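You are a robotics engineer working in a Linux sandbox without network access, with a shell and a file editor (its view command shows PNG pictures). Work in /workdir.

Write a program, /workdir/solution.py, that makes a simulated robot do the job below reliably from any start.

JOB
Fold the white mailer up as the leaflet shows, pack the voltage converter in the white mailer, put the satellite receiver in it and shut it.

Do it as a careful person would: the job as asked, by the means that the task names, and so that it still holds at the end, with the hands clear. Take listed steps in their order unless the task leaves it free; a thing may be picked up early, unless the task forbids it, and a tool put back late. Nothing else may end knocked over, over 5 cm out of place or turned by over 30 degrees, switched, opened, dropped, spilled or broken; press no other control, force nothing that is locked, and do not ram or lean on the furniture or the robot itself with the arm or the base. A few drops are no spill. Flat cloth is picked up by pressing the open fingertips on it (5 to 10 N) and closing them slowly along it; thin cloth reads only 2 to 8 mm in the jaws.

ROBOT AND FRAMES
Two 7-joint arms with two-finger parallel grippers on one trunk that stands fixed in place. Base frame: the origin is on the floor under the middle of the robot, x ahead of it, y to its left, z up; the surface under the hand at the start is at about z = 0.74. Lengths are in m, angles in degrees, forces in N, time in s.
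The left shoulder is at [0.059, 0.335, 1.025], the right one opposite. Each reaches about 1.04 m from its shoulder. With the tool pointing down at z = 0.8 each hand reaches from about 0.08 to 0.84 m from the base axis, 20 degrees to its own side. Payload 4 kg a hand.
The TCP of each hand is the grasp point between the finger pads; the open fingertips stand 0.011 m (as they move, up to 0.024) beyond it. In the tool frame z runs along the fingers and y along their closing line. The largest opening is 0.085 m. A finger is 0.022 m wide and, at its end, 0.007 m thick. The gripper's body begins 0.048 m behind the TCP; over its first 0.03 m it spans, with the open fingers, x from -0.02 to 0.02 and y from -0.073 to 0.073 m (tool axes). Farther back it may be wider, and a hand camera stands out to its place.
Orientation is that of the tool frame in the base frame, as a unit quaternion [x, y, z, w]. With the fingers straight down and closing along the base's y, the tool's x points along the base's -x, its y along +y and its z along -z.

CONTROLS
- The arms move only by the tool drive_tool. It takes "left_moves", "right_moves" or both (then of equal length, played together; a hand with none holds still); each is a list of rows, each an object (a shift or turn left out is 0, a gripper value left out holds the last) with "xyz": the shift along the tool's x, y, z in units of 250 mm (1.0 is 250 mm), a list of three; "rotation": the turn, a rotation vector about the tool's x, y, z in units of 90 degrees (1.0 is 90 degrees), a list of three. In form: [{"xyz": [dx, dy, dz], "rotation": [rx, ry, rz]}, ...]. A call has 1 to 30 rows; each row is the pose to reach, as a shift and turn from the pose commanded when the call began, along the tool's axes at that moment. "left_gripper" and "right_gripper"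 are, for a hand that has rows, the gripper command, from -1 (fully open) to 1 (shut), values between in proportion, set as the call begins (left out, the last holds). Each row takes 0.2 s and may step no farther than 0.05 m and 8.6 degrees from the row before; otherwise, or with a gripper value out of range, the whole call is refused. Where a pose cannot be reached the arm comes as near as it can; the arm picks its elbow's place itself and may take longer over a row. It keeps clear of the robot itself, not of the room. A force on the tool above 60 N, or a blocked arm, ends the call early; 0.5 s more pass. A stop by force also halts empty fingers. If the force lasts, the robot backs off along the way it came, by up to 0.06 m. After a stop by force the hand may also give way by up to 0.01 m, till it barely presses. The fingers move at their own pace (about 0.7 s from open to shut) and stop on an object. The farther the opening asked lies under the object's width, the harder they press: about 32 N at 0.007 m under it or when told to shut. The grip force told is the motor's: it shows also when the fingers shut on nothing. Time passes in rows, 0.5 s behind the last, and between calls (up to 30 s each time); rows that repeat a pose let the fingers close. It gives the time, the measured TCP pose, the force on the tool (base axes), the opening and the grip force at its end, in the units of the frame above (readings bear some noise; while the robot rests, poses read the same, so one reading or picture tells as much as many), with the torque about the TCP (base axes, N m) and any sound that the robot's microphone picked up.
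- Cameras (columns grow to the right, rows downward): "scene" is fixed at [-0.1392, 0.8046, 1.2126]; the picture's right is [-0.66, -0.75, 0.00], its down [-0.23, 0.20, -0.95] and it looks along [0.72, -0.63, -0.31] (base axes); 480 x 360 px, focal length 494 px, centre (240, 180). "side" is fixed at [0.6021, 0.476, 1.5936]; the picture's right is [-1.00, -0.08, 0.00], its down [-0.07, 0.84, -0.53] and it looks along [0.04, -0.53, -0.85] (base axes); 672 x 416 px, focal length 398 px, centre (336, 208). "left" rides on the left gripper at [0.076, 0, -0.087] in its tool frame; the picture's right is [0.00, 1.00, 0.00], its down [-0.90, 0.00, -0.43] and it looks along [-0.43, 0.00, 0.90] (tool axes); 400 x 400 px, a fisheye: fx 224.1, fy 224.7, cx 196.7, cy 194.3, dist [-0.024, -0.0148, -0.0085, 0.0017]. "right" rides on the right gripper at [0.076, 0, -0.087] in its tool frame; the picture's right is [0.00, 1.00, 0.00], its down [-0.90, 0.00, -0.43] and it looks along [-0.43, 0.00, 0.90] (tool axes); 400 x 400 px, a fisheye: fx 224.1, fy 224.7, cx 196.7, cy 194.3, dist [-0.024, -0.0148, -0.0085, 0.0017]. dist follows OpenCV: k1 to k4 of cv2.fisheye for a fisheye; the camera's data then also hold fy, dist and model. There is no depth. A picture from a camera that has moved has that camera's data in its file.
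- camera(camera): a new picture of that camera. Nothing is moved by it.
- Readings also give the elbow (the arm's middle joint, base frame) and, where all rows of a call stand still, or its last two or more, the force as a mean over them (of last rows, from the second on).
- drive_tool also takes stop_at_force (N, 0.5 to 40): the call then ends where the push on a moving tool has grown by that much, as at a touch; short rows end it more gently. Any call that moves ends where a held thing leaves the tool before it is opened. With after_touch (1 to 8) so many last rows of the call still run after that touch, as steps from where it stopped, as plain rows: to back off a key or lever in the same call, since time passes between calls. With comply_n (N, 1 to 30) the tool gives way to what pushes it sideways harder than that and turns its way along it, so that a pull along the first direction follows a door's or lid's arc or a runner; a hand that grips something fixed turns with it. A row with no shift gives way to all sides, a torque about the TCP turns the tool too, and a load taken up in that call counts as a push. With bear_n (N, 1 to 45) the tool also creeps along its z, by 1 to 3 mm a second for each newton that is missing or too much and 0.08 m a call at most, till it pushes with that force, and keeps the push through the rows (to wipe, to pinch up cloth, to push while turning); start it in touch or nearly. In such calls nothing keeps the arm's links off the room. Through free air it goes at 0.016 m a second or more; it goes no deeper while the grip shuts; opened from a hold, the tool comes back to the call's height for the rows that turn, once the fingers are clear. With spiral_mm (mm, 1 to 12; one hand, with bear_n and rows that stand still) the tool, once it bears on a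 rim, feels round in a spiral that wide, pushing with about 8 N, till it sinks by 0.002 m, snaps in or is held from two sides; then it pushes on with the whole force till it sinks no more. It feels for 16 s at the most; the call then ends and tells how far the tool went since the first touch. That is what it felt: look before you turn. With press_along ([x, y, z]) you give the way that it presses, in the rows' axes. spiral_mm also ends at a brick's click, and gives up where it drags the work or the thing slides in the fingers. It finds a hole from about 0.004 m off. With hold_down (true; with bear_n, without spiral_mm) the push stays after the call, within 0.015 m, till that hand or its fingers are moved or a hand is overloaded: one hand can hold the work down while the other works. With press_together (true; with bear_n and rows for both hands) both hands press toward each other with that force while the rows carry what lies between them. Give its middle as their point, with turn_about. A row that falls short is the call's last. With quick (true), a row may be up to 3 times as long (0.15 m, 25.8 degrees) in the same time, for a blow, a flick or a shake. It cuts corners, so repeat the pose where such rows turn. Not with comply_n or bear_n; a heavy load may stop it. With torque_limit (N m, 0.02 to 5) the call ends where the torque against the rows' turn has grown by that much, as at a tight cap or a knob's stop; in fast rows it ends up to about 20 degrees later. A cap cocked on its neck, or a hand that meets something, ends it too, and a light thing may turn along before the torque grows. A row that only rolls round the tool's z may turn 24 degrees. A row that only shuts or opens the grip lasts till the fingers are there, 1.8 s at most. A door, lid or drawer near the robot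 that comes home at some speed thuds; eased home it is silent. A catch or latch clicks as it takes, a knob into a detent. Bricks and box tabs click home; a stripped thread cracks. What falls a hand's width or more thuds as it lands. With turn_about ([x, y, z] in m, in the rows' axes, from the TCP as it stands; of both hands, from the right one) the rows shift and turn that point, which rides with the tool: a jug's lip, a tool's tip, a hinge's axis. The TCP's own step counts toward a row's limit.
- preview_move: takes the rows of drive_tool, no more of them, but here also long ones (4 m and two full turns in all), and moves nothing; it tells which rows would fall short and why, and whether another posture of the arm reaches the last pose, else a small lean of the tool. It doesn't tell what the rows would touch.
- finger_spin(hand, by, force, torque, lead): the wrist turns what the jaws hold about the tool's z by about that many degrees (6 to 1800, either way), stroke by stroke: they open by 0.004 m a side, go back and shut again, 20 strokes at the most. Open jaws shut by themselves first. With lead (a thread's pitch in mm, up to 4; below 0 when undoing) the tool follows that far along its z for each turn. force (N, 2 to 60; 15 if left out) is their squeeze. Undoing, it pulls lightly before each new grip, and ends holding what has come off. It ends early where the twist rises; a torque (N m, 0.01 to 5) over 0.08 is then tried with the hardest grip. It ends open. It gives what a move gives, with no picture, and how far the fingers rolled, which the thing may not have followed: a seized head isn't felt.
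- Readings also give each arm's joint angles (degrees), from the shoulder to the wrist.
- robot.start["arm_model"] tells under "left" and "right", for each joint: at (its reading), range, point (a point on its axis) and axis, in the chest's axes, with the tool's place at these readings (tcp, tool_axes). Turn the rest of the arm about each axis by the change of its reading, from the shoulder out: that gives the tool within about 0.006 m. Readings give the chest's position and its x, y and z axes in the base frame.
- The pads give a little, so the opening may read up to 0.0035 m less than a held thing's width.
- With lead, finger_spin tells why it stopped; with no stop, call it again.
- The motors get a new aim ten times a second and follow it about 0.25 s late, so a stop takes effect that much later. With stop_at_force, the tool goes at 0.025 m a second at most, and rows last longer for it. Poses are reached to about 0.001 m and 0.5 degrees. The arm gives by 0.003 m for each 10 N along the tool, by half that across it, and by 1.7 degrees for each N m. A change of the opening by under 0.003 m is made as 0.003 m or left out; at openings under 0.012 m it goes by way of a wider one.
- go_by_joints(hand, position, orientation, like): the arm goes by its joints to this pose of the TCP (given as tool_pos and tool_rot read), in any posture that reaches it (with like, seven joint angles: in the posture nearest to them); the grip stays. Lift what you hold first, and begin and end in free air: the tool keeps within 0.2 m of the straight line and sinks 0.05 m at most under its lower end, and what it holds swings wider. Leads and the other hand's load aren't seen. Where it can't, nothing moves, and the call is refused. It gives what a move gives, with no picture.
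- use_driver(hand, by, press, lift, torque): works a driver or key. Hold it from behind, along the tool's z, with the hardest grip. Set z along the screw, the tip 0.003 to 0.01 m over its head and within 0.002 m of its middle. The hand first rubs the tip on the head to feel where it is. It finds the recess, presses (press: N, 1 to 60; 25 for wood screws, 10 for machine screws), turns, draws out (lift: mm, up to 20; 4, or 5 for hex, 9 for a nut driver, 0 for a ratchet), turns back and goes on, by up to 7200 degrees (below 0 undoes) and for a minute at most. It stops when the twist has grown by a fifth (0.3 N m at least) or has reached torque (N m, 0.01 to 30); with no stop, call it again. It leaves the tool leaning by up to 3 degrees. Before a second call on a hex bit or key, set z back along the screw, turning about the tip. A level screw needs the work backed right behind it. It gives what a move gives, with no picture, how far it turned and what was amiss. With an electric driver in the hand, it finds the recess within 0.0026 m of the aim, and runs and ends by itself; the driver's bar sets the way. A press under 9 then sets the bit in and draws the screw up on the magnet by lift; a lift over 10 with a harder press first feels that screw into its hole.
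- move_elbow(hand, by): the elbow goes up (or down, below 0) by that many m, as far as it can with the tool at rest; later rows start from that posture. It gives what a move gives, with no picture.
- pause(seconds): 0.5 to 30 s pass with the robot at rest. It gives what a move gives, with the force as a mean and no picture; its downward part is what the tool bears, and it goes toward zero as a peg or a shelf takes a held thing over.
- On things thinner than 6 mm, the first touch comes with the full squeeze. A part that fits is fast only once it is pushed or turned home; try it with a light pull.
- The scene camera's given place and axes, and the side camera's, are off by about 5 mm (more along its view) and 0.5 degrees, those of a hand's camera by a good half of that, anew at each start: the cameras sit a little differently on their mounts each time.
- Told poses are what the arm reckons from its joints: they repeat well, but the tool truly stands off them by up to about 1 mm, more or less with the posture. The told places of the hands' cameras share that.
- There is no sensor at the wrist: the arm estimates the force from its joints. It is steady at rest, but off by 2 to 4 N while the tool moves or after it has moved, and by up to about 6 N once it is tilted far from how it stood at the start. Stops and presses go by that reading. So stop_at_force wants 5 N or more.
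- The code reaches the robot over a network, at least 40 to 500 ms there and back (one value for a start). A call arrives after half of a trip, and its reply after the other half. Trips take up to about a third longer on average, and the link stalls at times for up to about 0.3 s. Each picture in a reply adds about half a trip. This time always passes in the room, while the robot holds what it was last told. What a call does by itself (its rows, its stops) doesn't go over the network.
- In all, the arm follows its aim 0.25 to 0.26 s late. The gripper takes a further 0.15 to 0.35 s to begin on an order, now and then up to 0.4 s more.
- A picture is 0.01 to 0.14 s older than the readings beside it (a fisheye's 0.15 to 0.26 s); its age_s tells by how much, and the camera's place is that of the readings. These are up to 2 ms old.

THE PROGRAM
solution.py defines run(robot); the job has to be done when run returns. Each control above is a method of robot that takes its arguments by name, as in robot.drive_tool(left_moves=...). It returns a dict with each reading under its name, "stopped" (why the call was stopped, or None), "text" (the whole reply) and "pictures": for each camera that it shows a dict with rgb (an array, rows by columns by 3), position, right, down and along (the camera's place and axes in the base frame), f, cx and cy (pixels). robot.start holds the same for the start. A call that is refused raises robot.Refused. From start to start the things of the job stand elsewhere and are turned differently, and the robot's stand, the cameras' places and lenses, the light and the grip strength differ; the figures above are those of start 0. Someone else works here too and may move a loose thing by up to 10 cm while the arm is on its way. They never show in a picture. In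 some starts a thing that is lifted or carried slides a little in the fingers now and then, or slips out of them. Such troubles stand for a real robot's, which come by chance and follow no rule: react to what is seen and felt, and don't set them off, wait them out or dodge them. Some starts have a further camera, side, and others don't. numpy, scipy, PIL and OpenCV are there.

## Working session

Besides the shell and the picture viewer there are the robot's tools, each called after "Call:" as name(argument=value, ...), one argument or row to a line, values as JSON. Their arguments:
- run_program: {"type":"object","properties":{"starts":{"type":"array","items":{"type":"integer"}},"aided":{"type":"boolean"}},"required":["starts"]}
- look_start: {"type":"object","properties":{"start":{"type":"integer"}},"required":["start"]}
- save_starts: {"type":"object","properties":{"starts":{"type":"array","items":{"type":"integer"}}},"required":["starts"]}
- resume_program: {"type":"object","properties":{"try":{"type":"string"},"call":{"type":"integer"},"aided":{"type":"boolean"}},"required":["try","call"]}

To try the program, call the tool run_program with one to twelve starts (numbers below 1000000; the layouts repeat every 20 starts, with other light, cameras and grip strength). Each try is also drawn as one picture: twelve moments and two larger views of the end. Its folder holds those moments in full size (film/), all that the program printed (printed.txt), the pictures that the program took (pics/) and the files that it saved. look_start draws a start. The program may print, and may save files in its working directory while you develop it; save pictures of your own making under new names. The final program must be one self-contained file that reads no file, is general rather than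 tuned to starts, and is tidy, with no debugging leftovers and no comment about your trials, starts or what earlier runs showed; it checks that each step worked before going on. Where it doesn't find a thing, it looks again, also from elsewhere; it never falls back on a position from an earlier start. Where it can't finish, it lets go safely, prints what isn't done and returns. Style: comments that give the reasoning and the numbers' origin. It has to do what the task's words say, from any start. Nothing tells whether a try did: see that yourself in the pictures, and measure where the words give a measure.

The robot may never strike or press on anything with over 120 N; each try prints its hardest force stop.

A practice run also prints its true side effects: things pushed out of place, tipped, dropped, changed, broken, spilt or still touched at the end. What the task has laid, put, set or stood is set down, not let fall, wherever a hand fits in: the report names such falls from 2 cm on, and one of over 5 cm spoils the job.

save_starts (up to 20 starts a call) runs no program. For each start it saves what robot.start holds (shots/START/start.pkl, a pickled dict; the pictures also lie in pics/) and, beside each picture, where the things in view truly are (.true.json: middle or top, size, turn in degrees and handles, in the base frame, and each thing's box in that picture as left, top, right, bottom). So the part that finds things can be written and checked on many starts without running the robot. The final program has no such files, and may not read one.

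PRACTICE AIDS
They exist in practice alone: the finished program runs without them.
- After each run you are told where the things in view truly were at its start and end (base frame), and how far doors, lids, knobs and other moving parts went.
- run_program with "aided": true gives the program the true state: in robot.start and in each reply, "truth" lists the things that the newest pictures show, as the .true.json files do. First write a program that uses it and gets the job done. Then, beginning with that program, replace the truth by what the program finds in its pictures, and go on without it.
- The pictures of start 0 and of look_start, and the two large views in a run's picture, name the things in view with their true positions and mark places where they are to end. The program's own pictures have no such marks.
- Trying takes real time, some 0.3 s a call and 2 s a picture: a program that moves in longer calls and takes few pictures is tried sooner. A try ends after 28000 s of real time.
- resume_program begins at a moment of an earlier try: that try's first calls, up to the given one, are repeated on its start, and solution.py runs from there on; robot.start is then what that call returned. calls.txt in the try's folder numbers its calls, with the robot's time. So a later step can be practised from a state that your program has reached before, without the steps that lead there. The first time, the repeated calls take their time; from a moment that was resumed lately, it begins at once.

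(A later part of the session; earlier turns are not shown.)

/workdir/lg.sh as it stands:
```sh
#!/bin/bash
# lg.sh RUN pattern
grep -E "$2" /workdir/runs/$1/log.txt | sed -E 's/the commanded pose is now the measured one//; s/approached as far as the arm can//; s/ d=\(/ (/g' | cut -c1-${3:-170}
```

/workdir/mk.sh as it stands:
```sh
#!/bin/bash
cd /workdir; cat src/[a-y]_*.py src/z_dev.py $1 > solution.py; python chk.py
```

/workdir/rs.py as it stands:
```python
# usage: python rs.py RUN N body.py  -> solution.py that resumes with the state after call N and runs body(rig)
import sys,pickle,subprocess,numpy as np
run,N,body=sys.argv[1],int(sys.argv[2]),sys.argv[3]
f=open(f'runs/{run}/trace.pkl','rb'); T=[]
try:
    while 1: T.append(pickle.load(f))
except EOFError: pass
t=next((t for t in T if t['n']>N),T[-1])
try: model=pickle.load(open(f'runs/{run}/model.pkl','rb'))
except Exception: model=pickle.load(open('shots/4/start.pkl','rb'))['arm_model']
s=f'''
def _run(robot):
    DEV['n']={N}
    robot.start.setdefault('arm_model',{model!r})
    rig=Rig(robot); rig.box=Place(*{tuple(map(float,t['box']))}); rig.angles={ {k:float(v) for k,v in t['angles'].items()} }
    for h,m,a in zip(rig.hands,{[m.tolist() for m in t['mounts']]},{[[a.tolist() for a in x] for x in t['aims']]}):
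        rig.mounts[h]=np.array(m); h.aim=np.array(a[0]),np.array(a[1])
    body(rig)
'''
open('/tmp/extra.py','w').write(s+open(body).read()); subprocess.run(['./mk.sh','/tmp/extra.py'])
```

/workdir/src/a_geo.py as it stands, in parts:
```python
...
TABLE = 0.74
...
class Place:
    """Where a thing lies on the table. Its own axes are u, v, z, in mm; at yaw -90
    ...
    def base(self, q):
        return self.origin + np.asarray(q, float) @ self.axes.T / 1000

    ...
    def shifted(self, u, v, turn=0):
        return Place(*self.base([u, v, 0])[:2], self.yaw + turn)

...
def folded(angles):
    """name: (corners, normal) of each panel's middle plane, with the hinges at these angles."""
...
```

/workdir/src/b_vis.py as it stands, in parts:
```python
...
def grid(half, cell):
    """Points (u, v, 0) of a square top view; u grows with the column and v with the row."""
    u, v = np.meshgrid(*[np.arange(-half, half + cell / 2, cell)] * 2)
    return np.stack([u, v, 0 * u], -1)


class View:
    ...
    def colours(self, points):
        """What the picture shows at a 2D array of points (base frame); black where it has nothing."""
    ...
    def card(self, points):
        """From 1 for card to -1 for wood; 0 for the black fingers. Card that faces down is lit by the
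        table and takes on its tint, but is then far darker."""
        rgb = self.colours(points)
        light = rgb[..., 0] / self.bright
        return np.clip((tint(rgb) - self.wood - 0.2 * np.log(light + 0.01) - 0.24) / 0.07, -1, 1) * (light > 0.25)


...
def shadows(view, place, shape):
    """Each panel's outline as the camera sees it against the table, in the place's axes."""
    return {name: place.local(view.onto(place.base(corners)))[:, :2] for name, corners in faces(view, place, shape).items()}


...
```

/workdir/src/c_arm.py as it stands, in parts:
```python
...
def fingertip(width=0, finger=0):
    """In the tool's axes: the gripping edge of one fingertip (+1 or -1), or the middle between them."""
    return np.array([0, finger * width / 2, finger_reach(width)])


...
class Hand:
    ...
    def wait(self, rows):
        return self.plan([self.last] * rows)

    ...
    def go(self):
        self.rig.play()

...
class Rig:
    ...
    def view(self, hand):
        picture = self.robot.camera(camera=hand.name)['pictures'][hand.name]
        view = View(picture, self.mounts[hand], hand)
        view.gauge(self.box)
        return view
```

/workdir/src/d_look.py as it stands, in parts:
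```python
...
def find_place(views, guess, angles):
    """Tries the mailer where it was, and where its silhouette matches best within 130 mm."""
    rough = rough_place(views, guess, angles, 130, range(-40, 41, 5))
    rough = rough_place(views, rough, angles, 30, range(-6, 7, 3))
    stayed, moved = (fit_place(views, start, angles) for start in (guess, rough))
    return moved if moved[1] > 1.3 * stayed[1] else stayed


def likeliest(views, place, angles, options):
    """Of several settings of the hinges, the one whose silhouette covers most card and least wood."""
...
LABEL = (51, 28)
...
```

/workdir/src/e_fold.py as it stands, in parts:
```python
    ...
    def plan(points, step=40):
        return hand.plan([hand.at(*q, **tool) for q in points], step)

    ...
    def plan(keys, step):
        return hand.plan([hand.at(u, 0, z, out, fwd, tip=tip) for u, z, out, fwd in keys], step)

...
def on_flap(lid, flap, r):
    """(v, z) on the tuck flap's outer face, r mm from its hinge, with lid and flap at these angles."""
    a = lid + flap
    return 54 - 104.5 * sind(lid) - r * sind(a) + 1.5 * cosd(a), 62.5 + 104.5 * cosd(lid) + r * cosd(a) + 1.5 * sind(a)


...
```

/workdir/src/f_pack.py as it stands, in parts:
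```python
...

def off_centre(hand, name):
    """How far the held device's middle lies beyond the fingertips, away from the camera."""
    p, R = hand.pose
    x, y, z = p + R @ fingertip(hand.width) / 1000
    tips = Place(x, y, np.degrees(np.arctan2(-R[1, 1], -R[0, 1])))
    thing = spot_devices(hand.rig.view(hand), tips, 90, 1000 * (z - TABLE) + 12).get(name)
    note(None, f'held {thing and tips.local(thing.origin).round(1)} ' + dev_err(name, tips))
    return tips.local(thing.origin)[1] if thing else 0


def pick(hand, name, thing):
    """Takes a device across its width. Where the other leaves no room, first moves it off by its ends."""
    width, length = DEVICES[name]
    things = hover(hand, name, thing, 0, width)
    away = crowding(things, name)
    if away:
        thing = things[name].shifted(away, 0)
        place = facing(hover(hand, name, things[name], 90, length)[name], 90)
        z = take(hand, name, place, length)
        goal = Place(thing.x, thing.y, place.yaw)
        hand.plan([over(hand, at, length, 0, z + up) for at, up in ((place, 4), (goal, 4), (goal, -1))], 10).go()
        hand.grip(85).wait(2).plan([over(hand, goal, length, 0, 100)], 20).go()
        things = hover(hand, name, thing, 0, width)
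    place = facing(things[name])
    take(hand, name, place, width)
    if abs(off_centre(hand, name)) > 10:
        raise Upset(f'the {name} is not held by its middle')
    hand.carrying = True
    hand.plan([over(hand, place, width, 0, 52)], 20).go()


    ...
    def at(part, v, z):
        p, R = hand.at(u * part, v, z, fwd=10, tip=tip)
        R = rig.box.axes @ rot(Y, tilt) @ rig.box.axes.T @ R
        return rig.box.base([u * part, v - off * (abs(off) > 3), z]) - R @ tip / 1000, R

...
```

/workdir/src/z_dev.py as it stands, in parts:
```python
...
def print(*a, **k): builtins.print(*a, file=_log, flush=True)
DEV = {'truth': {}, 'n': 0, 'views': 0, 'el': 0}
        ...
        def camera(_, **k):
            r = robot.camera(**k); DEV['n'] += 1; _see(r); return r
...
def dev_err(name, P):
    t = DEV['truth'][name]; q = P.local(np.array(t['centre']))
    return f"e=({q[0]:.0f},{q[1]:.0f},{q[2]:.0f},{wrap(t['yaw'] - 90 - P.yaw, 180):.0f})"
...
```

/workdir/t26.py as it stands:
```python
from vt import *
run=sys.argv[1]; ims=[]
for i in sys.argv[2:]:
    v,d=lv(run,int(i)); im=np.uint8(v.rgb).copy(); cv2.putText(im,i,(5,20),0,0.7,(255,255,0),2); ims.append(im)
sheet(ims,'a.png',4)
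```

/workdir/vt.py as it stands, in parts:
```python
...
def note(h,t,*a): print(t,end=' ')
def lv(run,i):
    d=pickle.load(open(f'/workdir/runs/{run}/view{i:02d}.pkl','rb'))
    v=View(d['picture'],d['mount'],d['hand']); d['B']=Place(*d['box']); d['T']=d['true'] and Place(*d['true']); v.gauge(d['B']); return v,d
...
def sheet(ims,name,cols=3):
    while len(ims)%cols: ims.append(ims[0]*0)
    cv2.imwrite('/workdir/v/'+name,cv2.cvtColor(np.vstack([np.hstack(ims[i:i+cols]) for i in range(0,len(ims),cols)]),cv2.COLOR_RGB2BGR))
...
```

```bash
cd /workdir; ./lg.sh 073_start46 '' 170 | head -70; ls runs/073_start46/view*.pkl | wc -l
```

```text
  MOVED [196] voltage converter [ 0.53  -0.38   0.761] -> [0.537, -0.351, 0.761] -12.0 hands [0.5123, 0.1294, 1.0093] [0.5279, -0.3781, 0.796]
  ELBOW [196] [0.305, -0.3701, 1.3642]
  ELBOW [198] [0.183, -0.378, 1.424]
[201/3] 444s look 367 (-1.1,-1.8,0.2) before (-1.1,-1.5,-0.0) LWT=92 LBE=90 LOW=90 LIW=88 LFE=90 BW=90 FW=90 RWT=89 RBE=90 RIW=91 ROW=90
[202/3] 447s == pack the voltage converter (-1.1,-1.8,0.2) 
[202/3] 447s contrast [0.006 0.004] (-1.1,-1.8,0.2) 
[202/3] 447s contrast [0.006 0.005] (-1.1,-1.8,0.2) 
[208/5] 456s device e=(1,-1,21,1) (-1.2,-1.5,0.5) 
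[211/6] 463s device e=(2,0,21,1) (-1.2,-1.5,0.5) 
  STOP [213] stopped in row 8 (right hand): the force on the tool changed by as much as was asked; the commanded pose now lies on the row's line, as far along as the tool
[213/6] 467s felt 11.4 R(380.5,77.7,13.5) F(-0,-1,4) w85.3 o0 (-1.2,-1.5,0.5) 
[215/6] 471s gripped R(382.8,78.4,8.6) F(0,0,1) w73.9 o-0 (-1.2,-1.5,0.5) 
[220/7] 482s device e=(1,-1,21,1) (-1.2,-1.5,0.5) 
  STOP [222] stopped in row 8 (right hand): the force on the tool changed by as much as was asked; the commanded pose now lies on the row's line, as far along as the tool
[222/7] 487s felt 11.5 R(395.4,75.4,13.5) F(-2,-0,4) w74.3 o-0 (-1.2,-1.5,0.5) 
[224/7] 490s gripped R(396.4,77.6,13.1) F(-1,2,-0) w52.1 o-0 (-1.2,-1.5,0.5) 
[225/8] 490s held None e=(0,-1,21,-0) (-1.2,-1.5,0.5) 
[227/8] 494s carried e=(1,3,58,0) R(199.7,-14.5,50.2) F(-2,2,-1) w52.1 o-1 (-1.0,-1.5,-0.0) RFE=90
[228/9] 494s left look 207 (-0.6,-0.5,-0.3) before (-1.0,-1.5,-0.0) 
[230/10] 496s held None e=(0,-1,58,0) (-1.2,-1.6,0.2) 
[232/10] 502s set e=(-36,4,17,-0) R(-36.6,5.1,13.0) F(-1,0,0) w52.1 o-0 (-1.2,-1.7,0.3) 
[238/12] 510s look 375 (-1.1,-2.2,0.2) before (-1.1,-1.8,0.2) 
[239/12] 513s == pack the satellite receiver (-1.1,-2.2,0.2) 
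[239/12] 513s contrast [0.06  0.044] (-1.1,-2.2,0.2) 
[239/12] 513s contrast [0.006 0.005] (-1.1,-2.2,0.2) 
[245/14] 521s device e=(-0,1,21,0) (-1.1,-1.8,0.5) 
  STOP [247] stopped in row 8 (right hand): the force on the tool changed by as much as was asked; the commanded pose now lies on the row's line, as far along as the tool
[247/14] 526s felt 11.5 R(317.6,94.9,13.5) F(-1,1,3) w70.3 o0 (-1.1,-2.2,0.2) 
[249/14] 529s gripped R(317.9,95.8,14.3) F(-0,2,0) w48.1 o0 (-1.1,-2.2,0.2) 
[250/15] 529s held None e=(-0,-1,21,0) (-1.1,-2.2,0.2) 
[252/15] 533s carried e=(0,3,59,0) R(198.8,-14.9,51.9) F(-0,2,-0) w48.1 o0 (-1.0,-1.9,-0.1) 
[253/16] 533s left look 207 (-0.6,-0.9,-0.2) before (-1.0,-1.9,-0.1) 
[255/17] 536s held None e=(1,-1,58,-0) (-1.2,-2.0,0.1) 
[257/17] 541s set e=(35,1,17,-0) R(36.1,2.5,13.0) F(-0,-0,1) w48.1 o2 (-1.2,-2.1,0.2) 
[263/19] 550s look 395 (0.3,-2.2,0.1) before (-1.1,-2.2,0.2) 
[264/19] 552s END (0.3,-2.2,0.1) 
20
```

```bash
cd /workdir; python t26.py 073_start46 1 8 10 15
```

```text
(no output)
```

View /workdir/v/a.png

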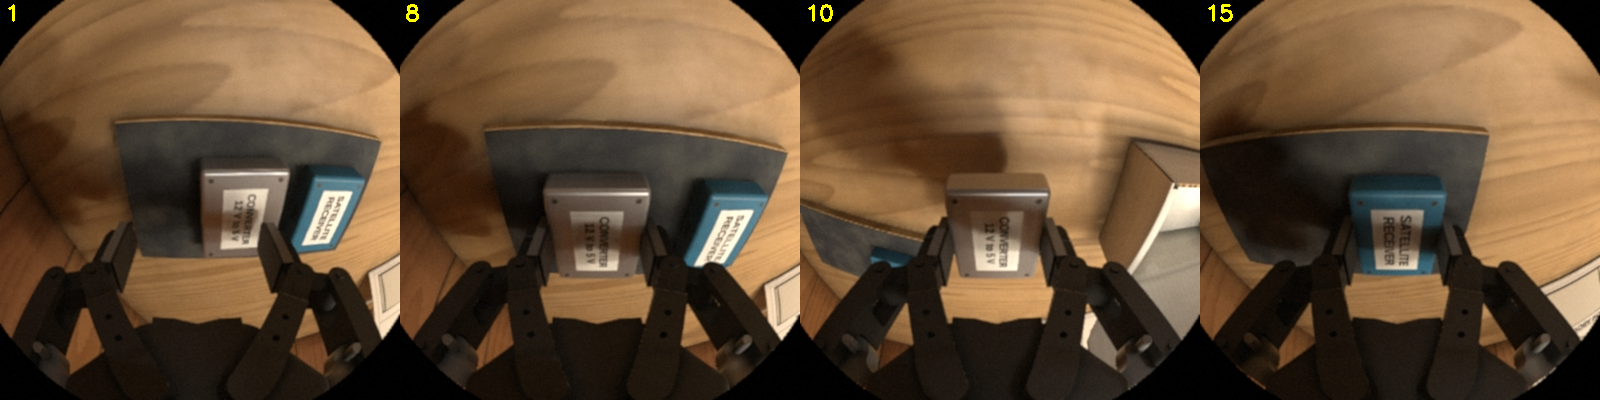

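```bash
cd /workdir; cat > t34.py <<'E'
from vt import *
def rect(run,i,name,dv=0):
    v,d=lv(run,i); t=d['truth'][name]; c=t['centre']
    ax=v.axes[:,0]; yaw=np.degrees(np.arctan2(-ax[1],-ax[0]))
    P=Place(c[0],c[1],yaw).shifted(0,dv)
    return v,P,1000*(c[2]-TABLE)+9
ims=[]
for i,n in ((8,'voltage converter'),(10,'voltage converter'),(15,'satellite receiver'),(17,'satellite receiver')):
    v,P,top=rect('073_start46',i,n)
    pts=grid(70,1)+[0,0,top]
    rgb=v.colours(P.base(pts)); ims.append(cv2.resize(np.uint8(rgb),None,fx=3,fy=3))
    light=np.log(rgb[...,0]+4); u=pts[0,:,0]
    steps=[light[:,(s*u>10)&(s*u<13)].mean(1)-light[:,(s*u>15)&(s*u<18)].mean(1) for s in (-1,1)]
    print(np.round(np.array(steps)[:,20:120:3],1))
sheet(ims,'a.png',4)
E
python t34.py
```

```text
[[-0.1 -0.1 -0.  -0.  -0.1 -0.1 -0.  -0.1 -0.   0.5  0.4  0.4  0.3  0.1
   0.1  0.1  0.1  0.2  0.5  0.6  0.6  0.6  0.7  0.7  0.7  0.3 -0.   0.
   0.   0.  -0.  -0.  -0.1 -0. ]
 [-0.   0.  -0.   0.   0.   0.1  0.1  0.   0.1  0.4  0.4  0.2  0.1 -0.
  -0.  -0.   0.   0.1  0.4  0.4  0.5  0.5  0.5  0.6  0.6  0.3  0.  -0.
   0.   0.   0.  -0.   0.  -0. ]]
[[-0.1 -0.1 -0.  -0.  -0.  -0.  -0.1 -0.1 -0.1  0.5  0.4  0.4  0.3  0.2
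   0.2  0.3  0.5  0.5  0.5  0.5  0.5  0.5  0.5  0.5  0.5  0.4 -0.  -0.
  -0.  -0.  -0.  -0.  -0.  -0. ]
 [-0.  -0.   0.   0.  -0.   0.1  0.   0.1  0.   0.2  0.1  0.1  0.1  0.3
   0.5  0.5  0.5  0.5  0.5  0.6  0.6  0.6  0.6  0.6  0.6  0.5  0.   0.1
   0.1  0.   0.   0.   0.   0. ]]
[[-0.1 -0.1 -0.2 -0.1 -0.  -0.  -0.1 -0.1  0.1  1.2  1.2  1.2  1.1  1.1
   1.   1.1  1.1  1.2  1.4  1.5  1.4  1.4  1.4  1.4  1.4  1.   0.  -0.
   0.   0.   0.   0.  -0.   0. ]
 [-0.  -0.1 -0.1  0.1  0.1  0.1  0.1 -0.   0.3  1.4  1.4  1.4  1.3  1.2
   1.2  1.2  1.2  1.3  1.3  1.4  1.4  1.4  1.4  1.5  1.5  1.   0.1 -0.
  -0.  -0.   0.  -0.  -0.  -0. ]]
[[-0.1 -0.1 -0.1 -0.   0.  -0.  -0.  -0.   0.   1.3  1.3  1.2  1.2  1.1
   1.1  1.2  1.4  1.4  1.4  1.2  1.3  1.2  1.2  1.2  1.2  1.1  0.1  0.
   0.  -0.  -0.  -0.   0.  -0. ]
 [-0.   0.  -0.  -0.   0.   0.   0.1 -0.3  0.   1.   1.   1.1  0.9  0.9
   1.2  1.3  1.3  1.2  1.3  1.3  1.3  1.3  1.3  1.3  1.3  1.2  0.1  0.
   0.   0.   0.   0.   0.   0. ]]
```

View /workdir/v/a.png

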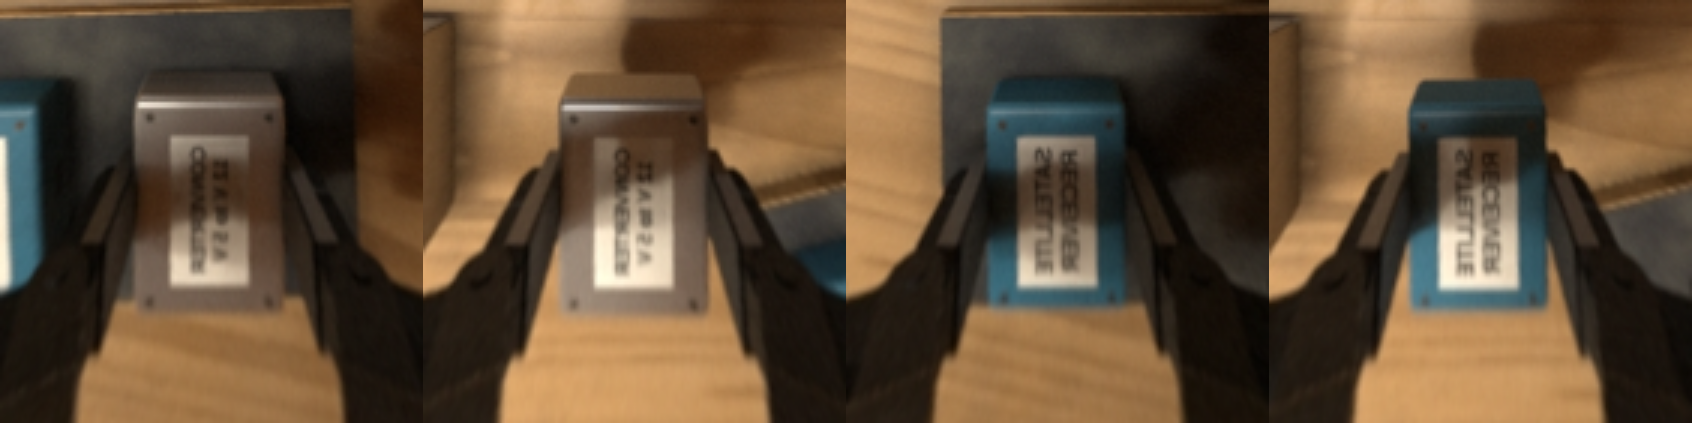

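```bash
cd /workdir; python - <<'E'
s=open('/workdir/src/f_pack.py').read()
a=s.index('def off_centre('); b=s.index('def pick(')
new='''def off_centre(hand, name):
    """How far the held device's middle lies beyond the fingertips, away from the camera."""
    p, R = hand.pose
    x, y, z = p + R @ fingertip(hand.width) / 1000
    tips = Place(x, y, np.degrees(np.arctan2(-R[1, 1], -R[0, 1])))
    points = grid(70, 1)[:, 54:-54] + [0, 0, 1000 * (z - TABLE) + 12]
    light = np.log(hand.rig.view(hand).colours(tips.base(points)).sum(-1) + 30)
    detail = np.minimum(np.abs(light[:, 2:] - light[:, :-2]).mean(1), 0.1)
    off = np.convolve(detail, np.ones(LABEL[0]), 'same').argmax() - 70
    note(None, f'held {off} ' + dev_err(name, tips))
    return off


'''
open('/workdir/src/f_pack.py','w').write(s[:a]+new+s[b:])
E
cat > t34.py <<'E'
from vt import *
def rect(run,i,name,dv=0):
    v,d=lv(run,i); t=d['truth'][name]; c=t['centre']
    ax=v.axes[:,0]; yaw=np.degrees(np.arctan2(-ax[1],-ax[0]))
    P=Place(c[0],c[1],yaw).shifted(0,dv)
    return v,P,1000*(c[2]-TABLE)+9
for i,n in ((8,'voltage converter'),(10,'voltage converter'),(15,'satellite receiver'),(17,'satellite receiver')):
    v,P,top=rect('073_start46',i,n)
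    pts=grid(70,1)[:,54:-54]+[0,0,top]
    light=np.log(v.colours(P.base(pts)).sum(-1)+30)
    raw=np.abs(light[:,2:]-light[:,:-2]).mean(1)
    print(np.round(raw[::4]*100).astype(int))
    for cap in (0.05,0.1,1):
        print(cap,np.convolve(np.minimum(raw,cap),np.ones(51),'same').argmax()-70,end='; ')
    print()
E
python t34.py
```

```text
[ 5  4  3  3  3  2  2  3  2  3  2  3  9 14 16 13 14 12 16 17 16 19 18 10
  2  2  2  1  1  2  1  1  1  1  1  1]
0.05 0; 0.1 0; 1 0; 
[ 5  4  7  8  7  7  4  2  2  6  5  3  9 14 15 19 17 13 17 16 17 17 16 10
  4  2  2  1  1  1  1  1  1  1  1  1]
0.05 1; 0.1 1; 1 1; 
[ 3  2  2  3  3  3  3  4  3  3  3  3 12 24 25 19 23 21 21 24 21 21 24 12
  5  2  2  2  1  1  2  1  2  1  1  1]
0.05 0; 0.1 0; 1 0; 
[ 5  4  7  8  7  7  8  3  2  3  6  5 16 25 22 20 26 23 20 21 20 20 23 12
  7  2  1  1  1  1  1  1  1  1  1  1]
0.05 -7; 0.1 0; 1 0; 
```

```bash
cd /workdir; sed -i 's/.mean(1), 0.1)$/.mean(1), 0.15)/' src/f_pack.py; grep -n "0.15)" src/f_pack.py; ./lg.sh 071_start49 '' 170 | sed -n '/fold in the left wing/,$p' | grep -v 'look\|glance\|pinch'; echo;  ./lg.sh 071_start50 '' 170 | sed -n '/fold in the left wing/,$p' | grep -v 'look\|glance\|pinch'; sed -n '355,364p' runs/071_start49/calls.txt
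```

```text
80:    detail = np.minimum(np.abs(light[:, 2:] - light[:, :-2]).mean(1), 0.15)
[289/53] 564s == fold in the left wing (1.0,-0.6,0.0) 
[300/54] 586s wing top L(44.2,47.6,109.6) F(-2,-5,2) w0.0 o10 (0.3,3.0,-1.3) LLW=172 L=-1
[307/56] 596s judge {'left wing': 90} 1429 (1.1,0.6,0.3) 
[307/56] 596s == fold in the right wing (1.1,0.6,0.3) 
[318/57] 619s wing top R(44.1,48.5,110.4) F(-2,-2,-0) w0.0 o12 (1.4,6.6,-2.4) RLW=172 L=-2
[325/59] 631s judge {'right wing': 90} 1628 (0.5,-0.1,-0.3) 
[325/59] 631s == fold the tuck flap (0.5,-0.1,-0.3) 
[334/60] 649s flap R(0.2,2.2,150.4) F(-1,-1,3) w0.0 o12 (1.4,4.7,-3.4) L=9 TF=105
[344/64] 664s judge {'flap': 56} 2490 (-0.1,-0.5,-0.3) 
[344/64] 664s == shut the lid (-0.1,-0.5,-0.3) 
[362/68] 697s tucked R(-2.2,-25.0,87.8) F(1,-9,25) w43.9 o2 (0.8,3.4,0.6) BW=91 L=59 TF=103
[363/68] 700s lid down R(-0.4,-32.3,61.7) F(0,4,11) w56.8 o2 (1.3,0.4,-0.0) L=86 TF=48
[371/72] 711s judge {'lid': 48, 'flap': 30} 922 (-1.1,-0.7,-0.4) 
[371/72] 711s RETRY (-1.1,-0.7,-0.4) 
[373/72] 720s tucked R(0.1,-24.7,74.1) F(-1,-4,2) w40.8 o1 (-1.2,2.1,0.7) L=75 TF=107
[374/72] 722s lid down R(-0.4,-35.1,58.2) F(0,1,6) w55.6 o3 (-1.1,-1.0,0.3) FW=89 L=92 TF=88
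[379/74] 729s judge {'lid': 91, 'flap': 88} 203 (0.6,-1.3,-0.3) 
The mailer is folded, packed and shut.
[379/74] 729s END (0.6,-1.3,-0.3) 

[223/42] 427s == fold in the left wing (-1.4,0.6,0.5) 
[234/43] 448s wing top L(43.8,49.4,109.4) F(-0,-2,-2) w0.0 o8 (-0.6,4.0,-0.5) L=-4 LLW=172
[241/45] 458s judge {'left wing': 90} 1522 (0.1,0.2,0.3) 
[241/45] 458s == fold in the right wing (0.1,0.2,0.3) 
[252/46] 479s wing top R(43.9,48.7,110.2) F(-1,-1,0) w0.0 o9 (-0.4,3.0,0.5) L=-4 RLW=172
[259/48] 491s judge {'right wing': 90} 1619 (-0.9,0.3,0.6) 
[259/48] 491s == fold the tuck flap (-0.9,0.3,0.6) 
[268/49] 510s flap R(-0.2,1.2,150.1) F(0,1,5) w0.0 o9 (0.3,1.1,0.3) TF=108
[275/51] 521s judge {'flap': 56} 1244 (-0.8,0.4,0.6) 
[275/51] 521s == shut the lid (-0.8,0.4,0.6) 
[290/53] 552s tucked R(-0.4,-22.1,75.5) F(-1,4,6) w41.1 o-1 (0.3,1.1,0.1) L=67 TF=116
[291/53] 554s lid down R(0.6,-36.0,58.3) F(-0,1,10) w55.8 o-1 (0.4,-0.9,0.1) L=91 TF=88
[296/55] 560s judge {'lid': 91, 'flap': 88} 154 (-1.7,-0.8,0.2) 
The mailer is folded, packed and shut.
[296/55] 560s END (-1.7,-0.8,0.2) 
355 679.4 s camera
356 681.7 s drive_tool
357 681.8 s camera
358 681.9 s camera
359 685.1 s drive_tool
360 689.0 s drive_tool
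361 695.6 s drive_tool
362 697.3 s drive_tool
363 699.9 s drive_tool
364 701.7 s drive_tool
```

```bash
cd /workdir; cat > /tmp/b.py <<'E'
def body(rig):
    hand, stop = rig.right, rig.left
    lid, flap = 0, 60
    def behind(u, v, z):
        return stop.at(u, v, z, 50, -15, 180, 20)
    def front_finger(lid, flap, above=0, fwd=0):
        v, z = on_flap(lid, flap, 30)
        return hand.at(0, v, z + above, fwd=fwd + np.interp(lid, [30, 70], [-15, 24]), roll=90, tip=fingertip(40, -1))
    def tell(s):
        note(hand,s,fingertip(40,-1)); print('     ',{''.join(w[0] for w in t['name'].split()[2:]).upper():t['now'] for t in DEV['truth'].values() if t['n']==DEV['n'] and any(k in t['name'] for k in('lid','flap','back wall')) and 'now' in t})
    stop.plan([behind(10, 73, 35)], 25).plan([behind(10, 66.3, 35)], 3)
    hand.plan([front_finger(lid, flap, 5)], 10).wait(3).go(); tell('start')
    for a in (90,116):
        hand.plan([front_finger(lid, a)], 8).go(); tell(f'flap {a}')
    for a in (15, 30, 45, 52, 56, 60, 65, 70):
        hand.plan([front_finger(a, 119)], 8).go(); tell(f'lid {a}')
        if a in (30,45,56,60): rig.view(hand)
E
python rs.py 071_start49 360 /tmp/b.py
```

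```text
(no output)
```

Call:
resume_program(
  try="071_start49",
  call=360,
  aided=true,
)

```text
start 49: the program ran to its end; ended at 703 s after 15 calls; force stops 0; side effects: pm box back is still touched; pm box flap is still touched; picture: runs/074_start49/film.png
truly, at the start (base frame, m): white mailer middle [0.614, 0.058, 0.741], turned -94.0 degrees; voltage converter middle [0.677, -0.231, 0.761], turned -120.0 degrees; white mailer inside top [0.618, 0.057, 0.743], turned -94.0 degrees; satellite receiver middle [0.758, -0.278, 0.761], turned -120.0 degrees; white mailer left front ear middle [0.539, 0.177, 0.741], turned to -0.0 degrees (shut 90.0, open 0.0); white mailer left outer wall middle [0.623, 0.181, 0.741], turned to -0.0 degrees (shut 90.0, open 0.0); white mailer front wall middle [0.53, 0.063, 0.741], turned to 0.0 degrees (shut 90.0, open 0.0); white mailer left wall top middle [0.625, 0.215, 0.741], turned to 0.0 degrees (shut 90.0, open 0.0); white mailer left inner wall middle [0.627, 0.248, 0.741], turned to 0.0 degrees (shut 90.0, open 0.0); white mailer left back ear middle [0.705, 0.165, 0.741], turned to 0.0 degrees (shut 90.0, open 0.0); white mailer back wall middle [0.698, 0.052, 0.741], turned to -0.0 degrees (shut 90.0, open 0.0); white mailer right front ear middle [0.523, -0.05, 0.741], turned to -0.0 degrees (shut 90.0, open 0.0); white mailer right outer wall middle [0.605, -0.066, 0.741], turned to -0.0 degrees (shut 90.0, open 0.0); white mailer right inner wall middle [0.601, -0.133, 0.741], turned to 0.0 degrees (shut 90.0, open 0.0); white mailer right wall top middle [0.603, -0.1, 0.741], turned to 0.0 degrees (shut 90.0, open 0.0); white mailer left lid wing middle [0.789, 0.15, 0.741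], turned to 0.0 degrees (shut 90.0, open 0.0)
truly, at the end (base frame, m): white mailer middle [0.517, 0.021, 0.741], turned -89.0 degrees; voltage converter middle [0.521, 0.065, 0.752], turned 2.0 degrees; white mailer inside top [0.521, 0.021, 0.743], turned -89.0 degrees; satellite receiver middle [0.522, -0.002, 0.752], turned 1.0 degrees; white mailer back wall middle [0.571, 0.022, 0.772], turned to 90.8 degrees (shut 90.0, open 0.0); white mailer tuck flap middle [0.461, 0.02, 0.799], turned to 86.3 degrees (shut 90.0, open 0.0); white mailer lid middle [0.519, 0.021, 0.814], turned to 76.5 degrees (shut 90.0, open 0.0); white mailer front wall middle [0.464, 0.02, 0.772], turned to 91.3 degrees (shut 90.0, open 0.0); white mailer left back ear middle [0.545, 0.112, 0.77], turned to 89.5 degrees (shut 90.0, open 0.0); white mailer left lid wing middle [0.512, 0.102, 0.792], turned to 92.2 degrees (shut 90.0, open 0.0); white mailer left inner wall middle [0.515, 0.107, 0.773], turned to 94.6 degrees (shut 90.0, open 0.0); white mailer left wall top middle [0.515, 0.111, 0.803], turned to 84.7 degrees (shut 90.0, open 0.0); white mailer left outer wall middle [0.515, 0.114, 0.772], turned to 89.6 degrees (shut 90.0, open 0.0); white mailer right lid wing middle [0.516, -0.06, 0.792], turned to 92.5 degrees (shut 90.0, open 0.0); white mailer right wall top middle [0.519, -0.069, 0.803], turned to 79.1 degrees (shut 90.0, open 0.0); white mailer left front ear middle [0.486, 0.11, 0.77], turned to 89.5 degrees (shut 90.0, open 0.0)
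truly, parts that move: white mailer left front ear turns from 90 (shut) to 0 (open) degrees: -0 at the start, -0 to 170.9 on the way, 89.5 at the end; white mailer left outer wall turns from 90 (shut) to 0 (open) degrees: -0 at the start, -0 to 90.4 on the way, 89.6 at the end; white mailer front wall turns from 90 (shut) to 0 (open) degrees: 0 at the start, 0 to 134 on the way, 91.3 at the end; white mailer left wall top turns from 90 (shut) to 0 (open) degrees: 0 at the start, -0.4 to 99.2 on the way, 84.7 at the end; white mailer left inner wall turns from 90 (shut) to 0 (open) degrees: 0 at the start, 0 to 110 on the way, 94.6 at the end; white mailer left back ear turns from 90 (shut) to 0 (open) degrees: 0 at the start, -1.2 to 167.5 on the way, 89.5 at the end; white mailer back wall turns from 90 (shut) to 0 (open) degrees: -0 at the start, -0 to 90.8 on the way, 90.8 at the end; white mailer right front ear turns from 90 (shut) to 0 (open) degrees: -0 at the start, -0 to 170.5 on the way, 89.5 at the end
```

```bash
cd /workdir; ./lg.sh 074_start49 '' 170; python t26.py 074_start49 0 1 2 3
```

```text
[361/-1] 691s start R(-0.4,29.2,188.1) F(0,-1,-1) w40.0 o2 (1.5,-1.6,-0.6) TF=52 LBE=90 LLW=92 BW=90 LWT=85 L=7 LIW=95 LOW=90 LFE=90 RLW=92 FW=90 RBE=90
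      {'TF': 51.9, 'LLW': 92.2, 'BW': 90.1, 'L': 7.4, 'RLW': 92.5}
[362/-1] 692s flap 90 R(0.3,23.1,170.0) F(1,-0,4) w40.4 o2 (1.5,-1.6,-0.6) TF=60 L=11
      {'TF': 60.4, 'LLW': 92.2, 'BW': 90.1, 'L': 10.9, 'RLW': 92.5}
[363/-1] 693s flap 116 R(-0.2,24.7,162.6) F(1,-3,11) w41.2 o2 (1.5,-1.6,-0.6) TF=95
      {'TF': 95.2, 'LLW': 92.2, 'BW': 89.8, 'L': 10.8, 'RLW': 92.5}
[364/-1] 695s lid 15 R(-0.6,2.1,150.9) F(-1,-5,11) w41.6 o2 (1.5,-1.4,-0.9) TF=103 L=25
      {'TF': 103.3, 'LLW': 92.2, 'BW': 89.7, 'L': 24.7, 'RLW': 92.5}
[365/-1] 696s lid 30 R(-0.8,-18.4,132.6) F(1,-7,8) w41.2 o1 (1.5,-0.6,-0.6) L=45 RWT=79 tilt3
      {'TF': 102.0, 'LLW': 92.2, 'BW': 89.6, 'L': 44.6, 'RLW': 92.5}
[367/0] 698s lid 45 R(-1.4,-33.7,110.9) F(-0,-7,6) w41.2 o1 (0.8,1.3,-0.3) TF=98 L=58 tilt2
      {'TF': 98.4, 'LLW': 92.2, 'BW': 89.2, 'L': 58.3, 'RLW': 92.5}
[369/1] 699s lid 52 R(-1.5,-38.4,100.3) F(-0,-5,7) w40.8 o2 (0.8,3.4,0.6) L=61
      {'TF': 97.7, 'LLW': 92.2, 'BW': 89.1, 'L': 61.4, 'RLW': 92.5}
[370/1] 700s lid 56 R(-0.9,-41.8,92.3) F(-1,-7,6) w41.2 o2 (1.3,3.5,0.8) TF=95 L=65
      {'TF': 95.2, 'LLW': 92.2, 'BW': 89.5, 'L': 64.7, 'RLW': 92.5}
[372/2] 701s lid 60 R(-1.0,-44.6,85.5) F(1,-8,5) w41.2 o2 (1.3,3.5,0.8) TF=92 L=69
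      {'TF': 92.4, 'LLW': 92.2, 'BW': 89.7, 'L': 68.6, 'RLW': 92.5}
[374/3] 702s lid 65 R(-1.1,-46.0,77.6) F(-0,-8,6) w41.2 o3 (1.1,4.5,0.8) L=73
      {'TF': 89.9, 'LLW': 92.2, 'BW': 90.1, 'L': 72.6, 'RLW': 92.5}
[375/3] 703s lid 70 R(-1.3,-47.8,69.1) F(-1,-9,6) w41.2 o4 (0.8,5.4,0.6) TF=86 L=76
      {'TF': 86.3, 'LLW': 92.2, 'BW': 90.8, 'L': 76.5, 'RLW': 92.5}
[375/3] 703s END (0.8,5.4,0.6) 
```

View /workdir/v/a.png

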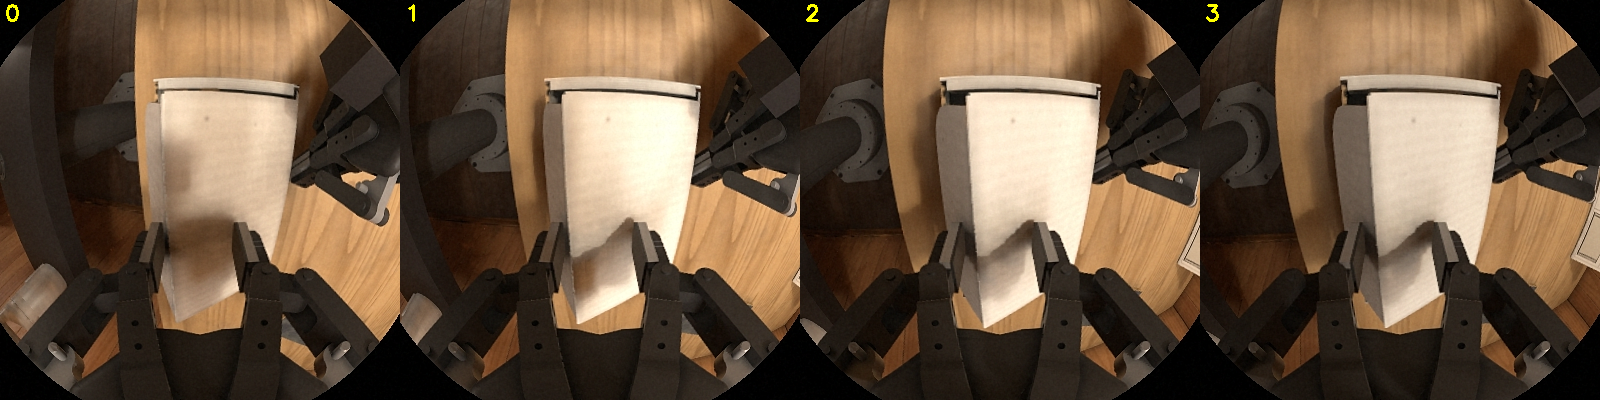

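```bash
cd /workdir; cat > t35.py <<'E'
from vt import *
import re,time
for run in sorted(glob.glob('runs/07[01]_start*')):
    L=open(run+'/log.txt').read().split('\n')
    for key in ("judge {'flap'","tucked"):
        l=[x for x in L if key in x]
        if not l: continue
        k=int(re.match(r'\[\d+/(\d+)\]',l[0]).group(1))
        (v0,d),(v1,_)=lv(run[5:],k-1),lv(run[5:],k)
        tr={n[13:]:t['now'] for n,t in d['truth'].items() if n in('white mailer lid','white mailer tuck flap')}
        ang=dict(d['angles']); P=find_place([v0,v1],d['B'],ang)[0]
        opts=[dict(lid=l,flap=f) for l in range(-6,17,2) for f in (0,25,44,50,56,62)]
        t=time.time(); b=likeliest([v0,v1],P,ang,opts)
        print(run[5:],k,tr,b,round(time.time()-t,1))
E
python t35.py
```

```text
070_start43 57 {'lid': 5.5, 'tuck flap': 53.3} {'lid': 6, 'flap': 56} 0.2
070_start43 59 {'lid': 5.4, 'tuck flap': 52.9} {'lid': 6, 'flap': 56} 0.2
070_start49 57 {'lid': 5.0, 'tuck flap': 53.0} {'lid': 6, 'flap': 50} 0.2
070_start49 59 {'lid': 5.0, 'tuck flap': 52.6} {'lid': 6, 'flap': 50} 0.2
070_start51 57 {'lid': 0.8, 'tuck flap': 55.0} {'lid': 2, 'flap': 56} 0.2
070_start51 59 {'lid': 0.8, 'tuck flap': 54.7} {'lid': 2, 'flap': 56} 0.2
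070_start52 57 {'lid': 0.7, 'tuck flap': 54.4} {'lid': 2, 'flap': 50} 0.2
070_start52 59 {'lid': 0.7, 'tuck flap': 54.2} {'lid': 2, 'flap': 50} 0.2
070_start54 63 {'lid': 0.7, 'tuck flap': 56.3} {'lid': 2, 'flap': 56} 0.2
070_start54 65 {'lid': 0.7, 'tuck flap': 55.9} {'lid': 2, 'flap': 56} 0.2
070_start55 57 {'lid': 0.8, 'tuck flap': 54.5} {'lid': 2, 'flap': 56} 0.2
070_start55 59 {'lid': 0.7, 'tuck flap': 54.2} {'lid': 2, 'flap': 56} 0.1
070_start56 62 {'lid': 0.6, 'tuck flap': 53.7} {'lid': 0, 'flap': 50} 0.2
070_start56 64 {'lid': 0.6, 'tuck flap': 53.5} {'lid': 0, 'flap': 56} 0.2
071_start41 57 {'lid': 5.2, 'tuck flap': 54.5} {'lid': 16, 'flap': 44} 0.2
071_start41 61 {'lid': 5.2, 'tuck flap': 54.0} {'lid': 14, 'flap': 44} 0.2
071_start44 53 {'lid': 0.8, 'tuck flap': 54.9} {'lid': 2, 'flap': 56} 0.2
071_start44 55 {'lid': 0.8, 'tuck flap': 54.5} {'lid': 2, 'flap': 56} 0.2
071_start45 63 {'lid': 0.7, 'tuck flap': 54.1} {'lid': 0, 'flap': 56} 0.2
071_start45 65 {'lid': 0.6, 'tuck flap': 53.7} {'lid': 2, 'flap': 50} 0.2
071_start47 57 {'lid': 0.6, 'tuck flap': 54.1} {'lid': 2, 'flap': 50} 0.2
071_start47 59 {'lid': 0.6, 'tuck flap': 53.7} {'lid': 0, 'flap': 56} 0.2
071_start49 64 {'lid': 7.4, 'tuck flap': 52.3} {'lid': 14, 'flap': 44} 0.2
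071_start49 68 {'lid': 7.4, 'tuck flap': 51.9} {'lid': 12, 'flap': 44} 0.2
071_start50 51 {'lid': 2.0, 'tuck flap': 53.7} {'lid': 2, 'flap': 56} 0.2
071_start50 53 {'lid': 2.0, 'tuck flap': 53.4} {'lid': 2, 'flap': 56} 0.2
071_start56 62 {'lid': 0.8, 'tuck flap': 53.7} {'lid': 0, 'flap': 56} 0.2
071_start56 64 {'lid': 0.8, 'tuck flap': 53.4} {'lid': 0, 'flap': 56} 0.2
```

```bash
cd /workdir; cat > t36.py <<'E'
from vt import *
ims=[]
for run,k in (('071_start41',61),('071_start49',68)):
    for i in (k-1,k):
        v,d=lv(run,i); P=d['T']
        ims.append(np.uint8(v.rgb))
for run,k in (('071_start41',61),('071_start49',68)):
    for i in (k-1,k):
        v,d=lv(run,i); P=d['T']
        c=v.card(P.base(grid(299,1.5))); im=np.uint8(np.dstack([c*127+128]*3))[:400,:400].copy()
        im=cv2.resize(im,(400,400))
        for n,o in shadows(v,P,folded(d['angles']|dict(lid=6,flap=53))).items():
            if n in('lid','flap'): cv2.polylines(im,[np.int32((o+299)/1.5)],True,(255,0,0))
        ims.append(im)
sheet(ims,'a.png',4)
E
python t36.py
```

```text
(no output)
```

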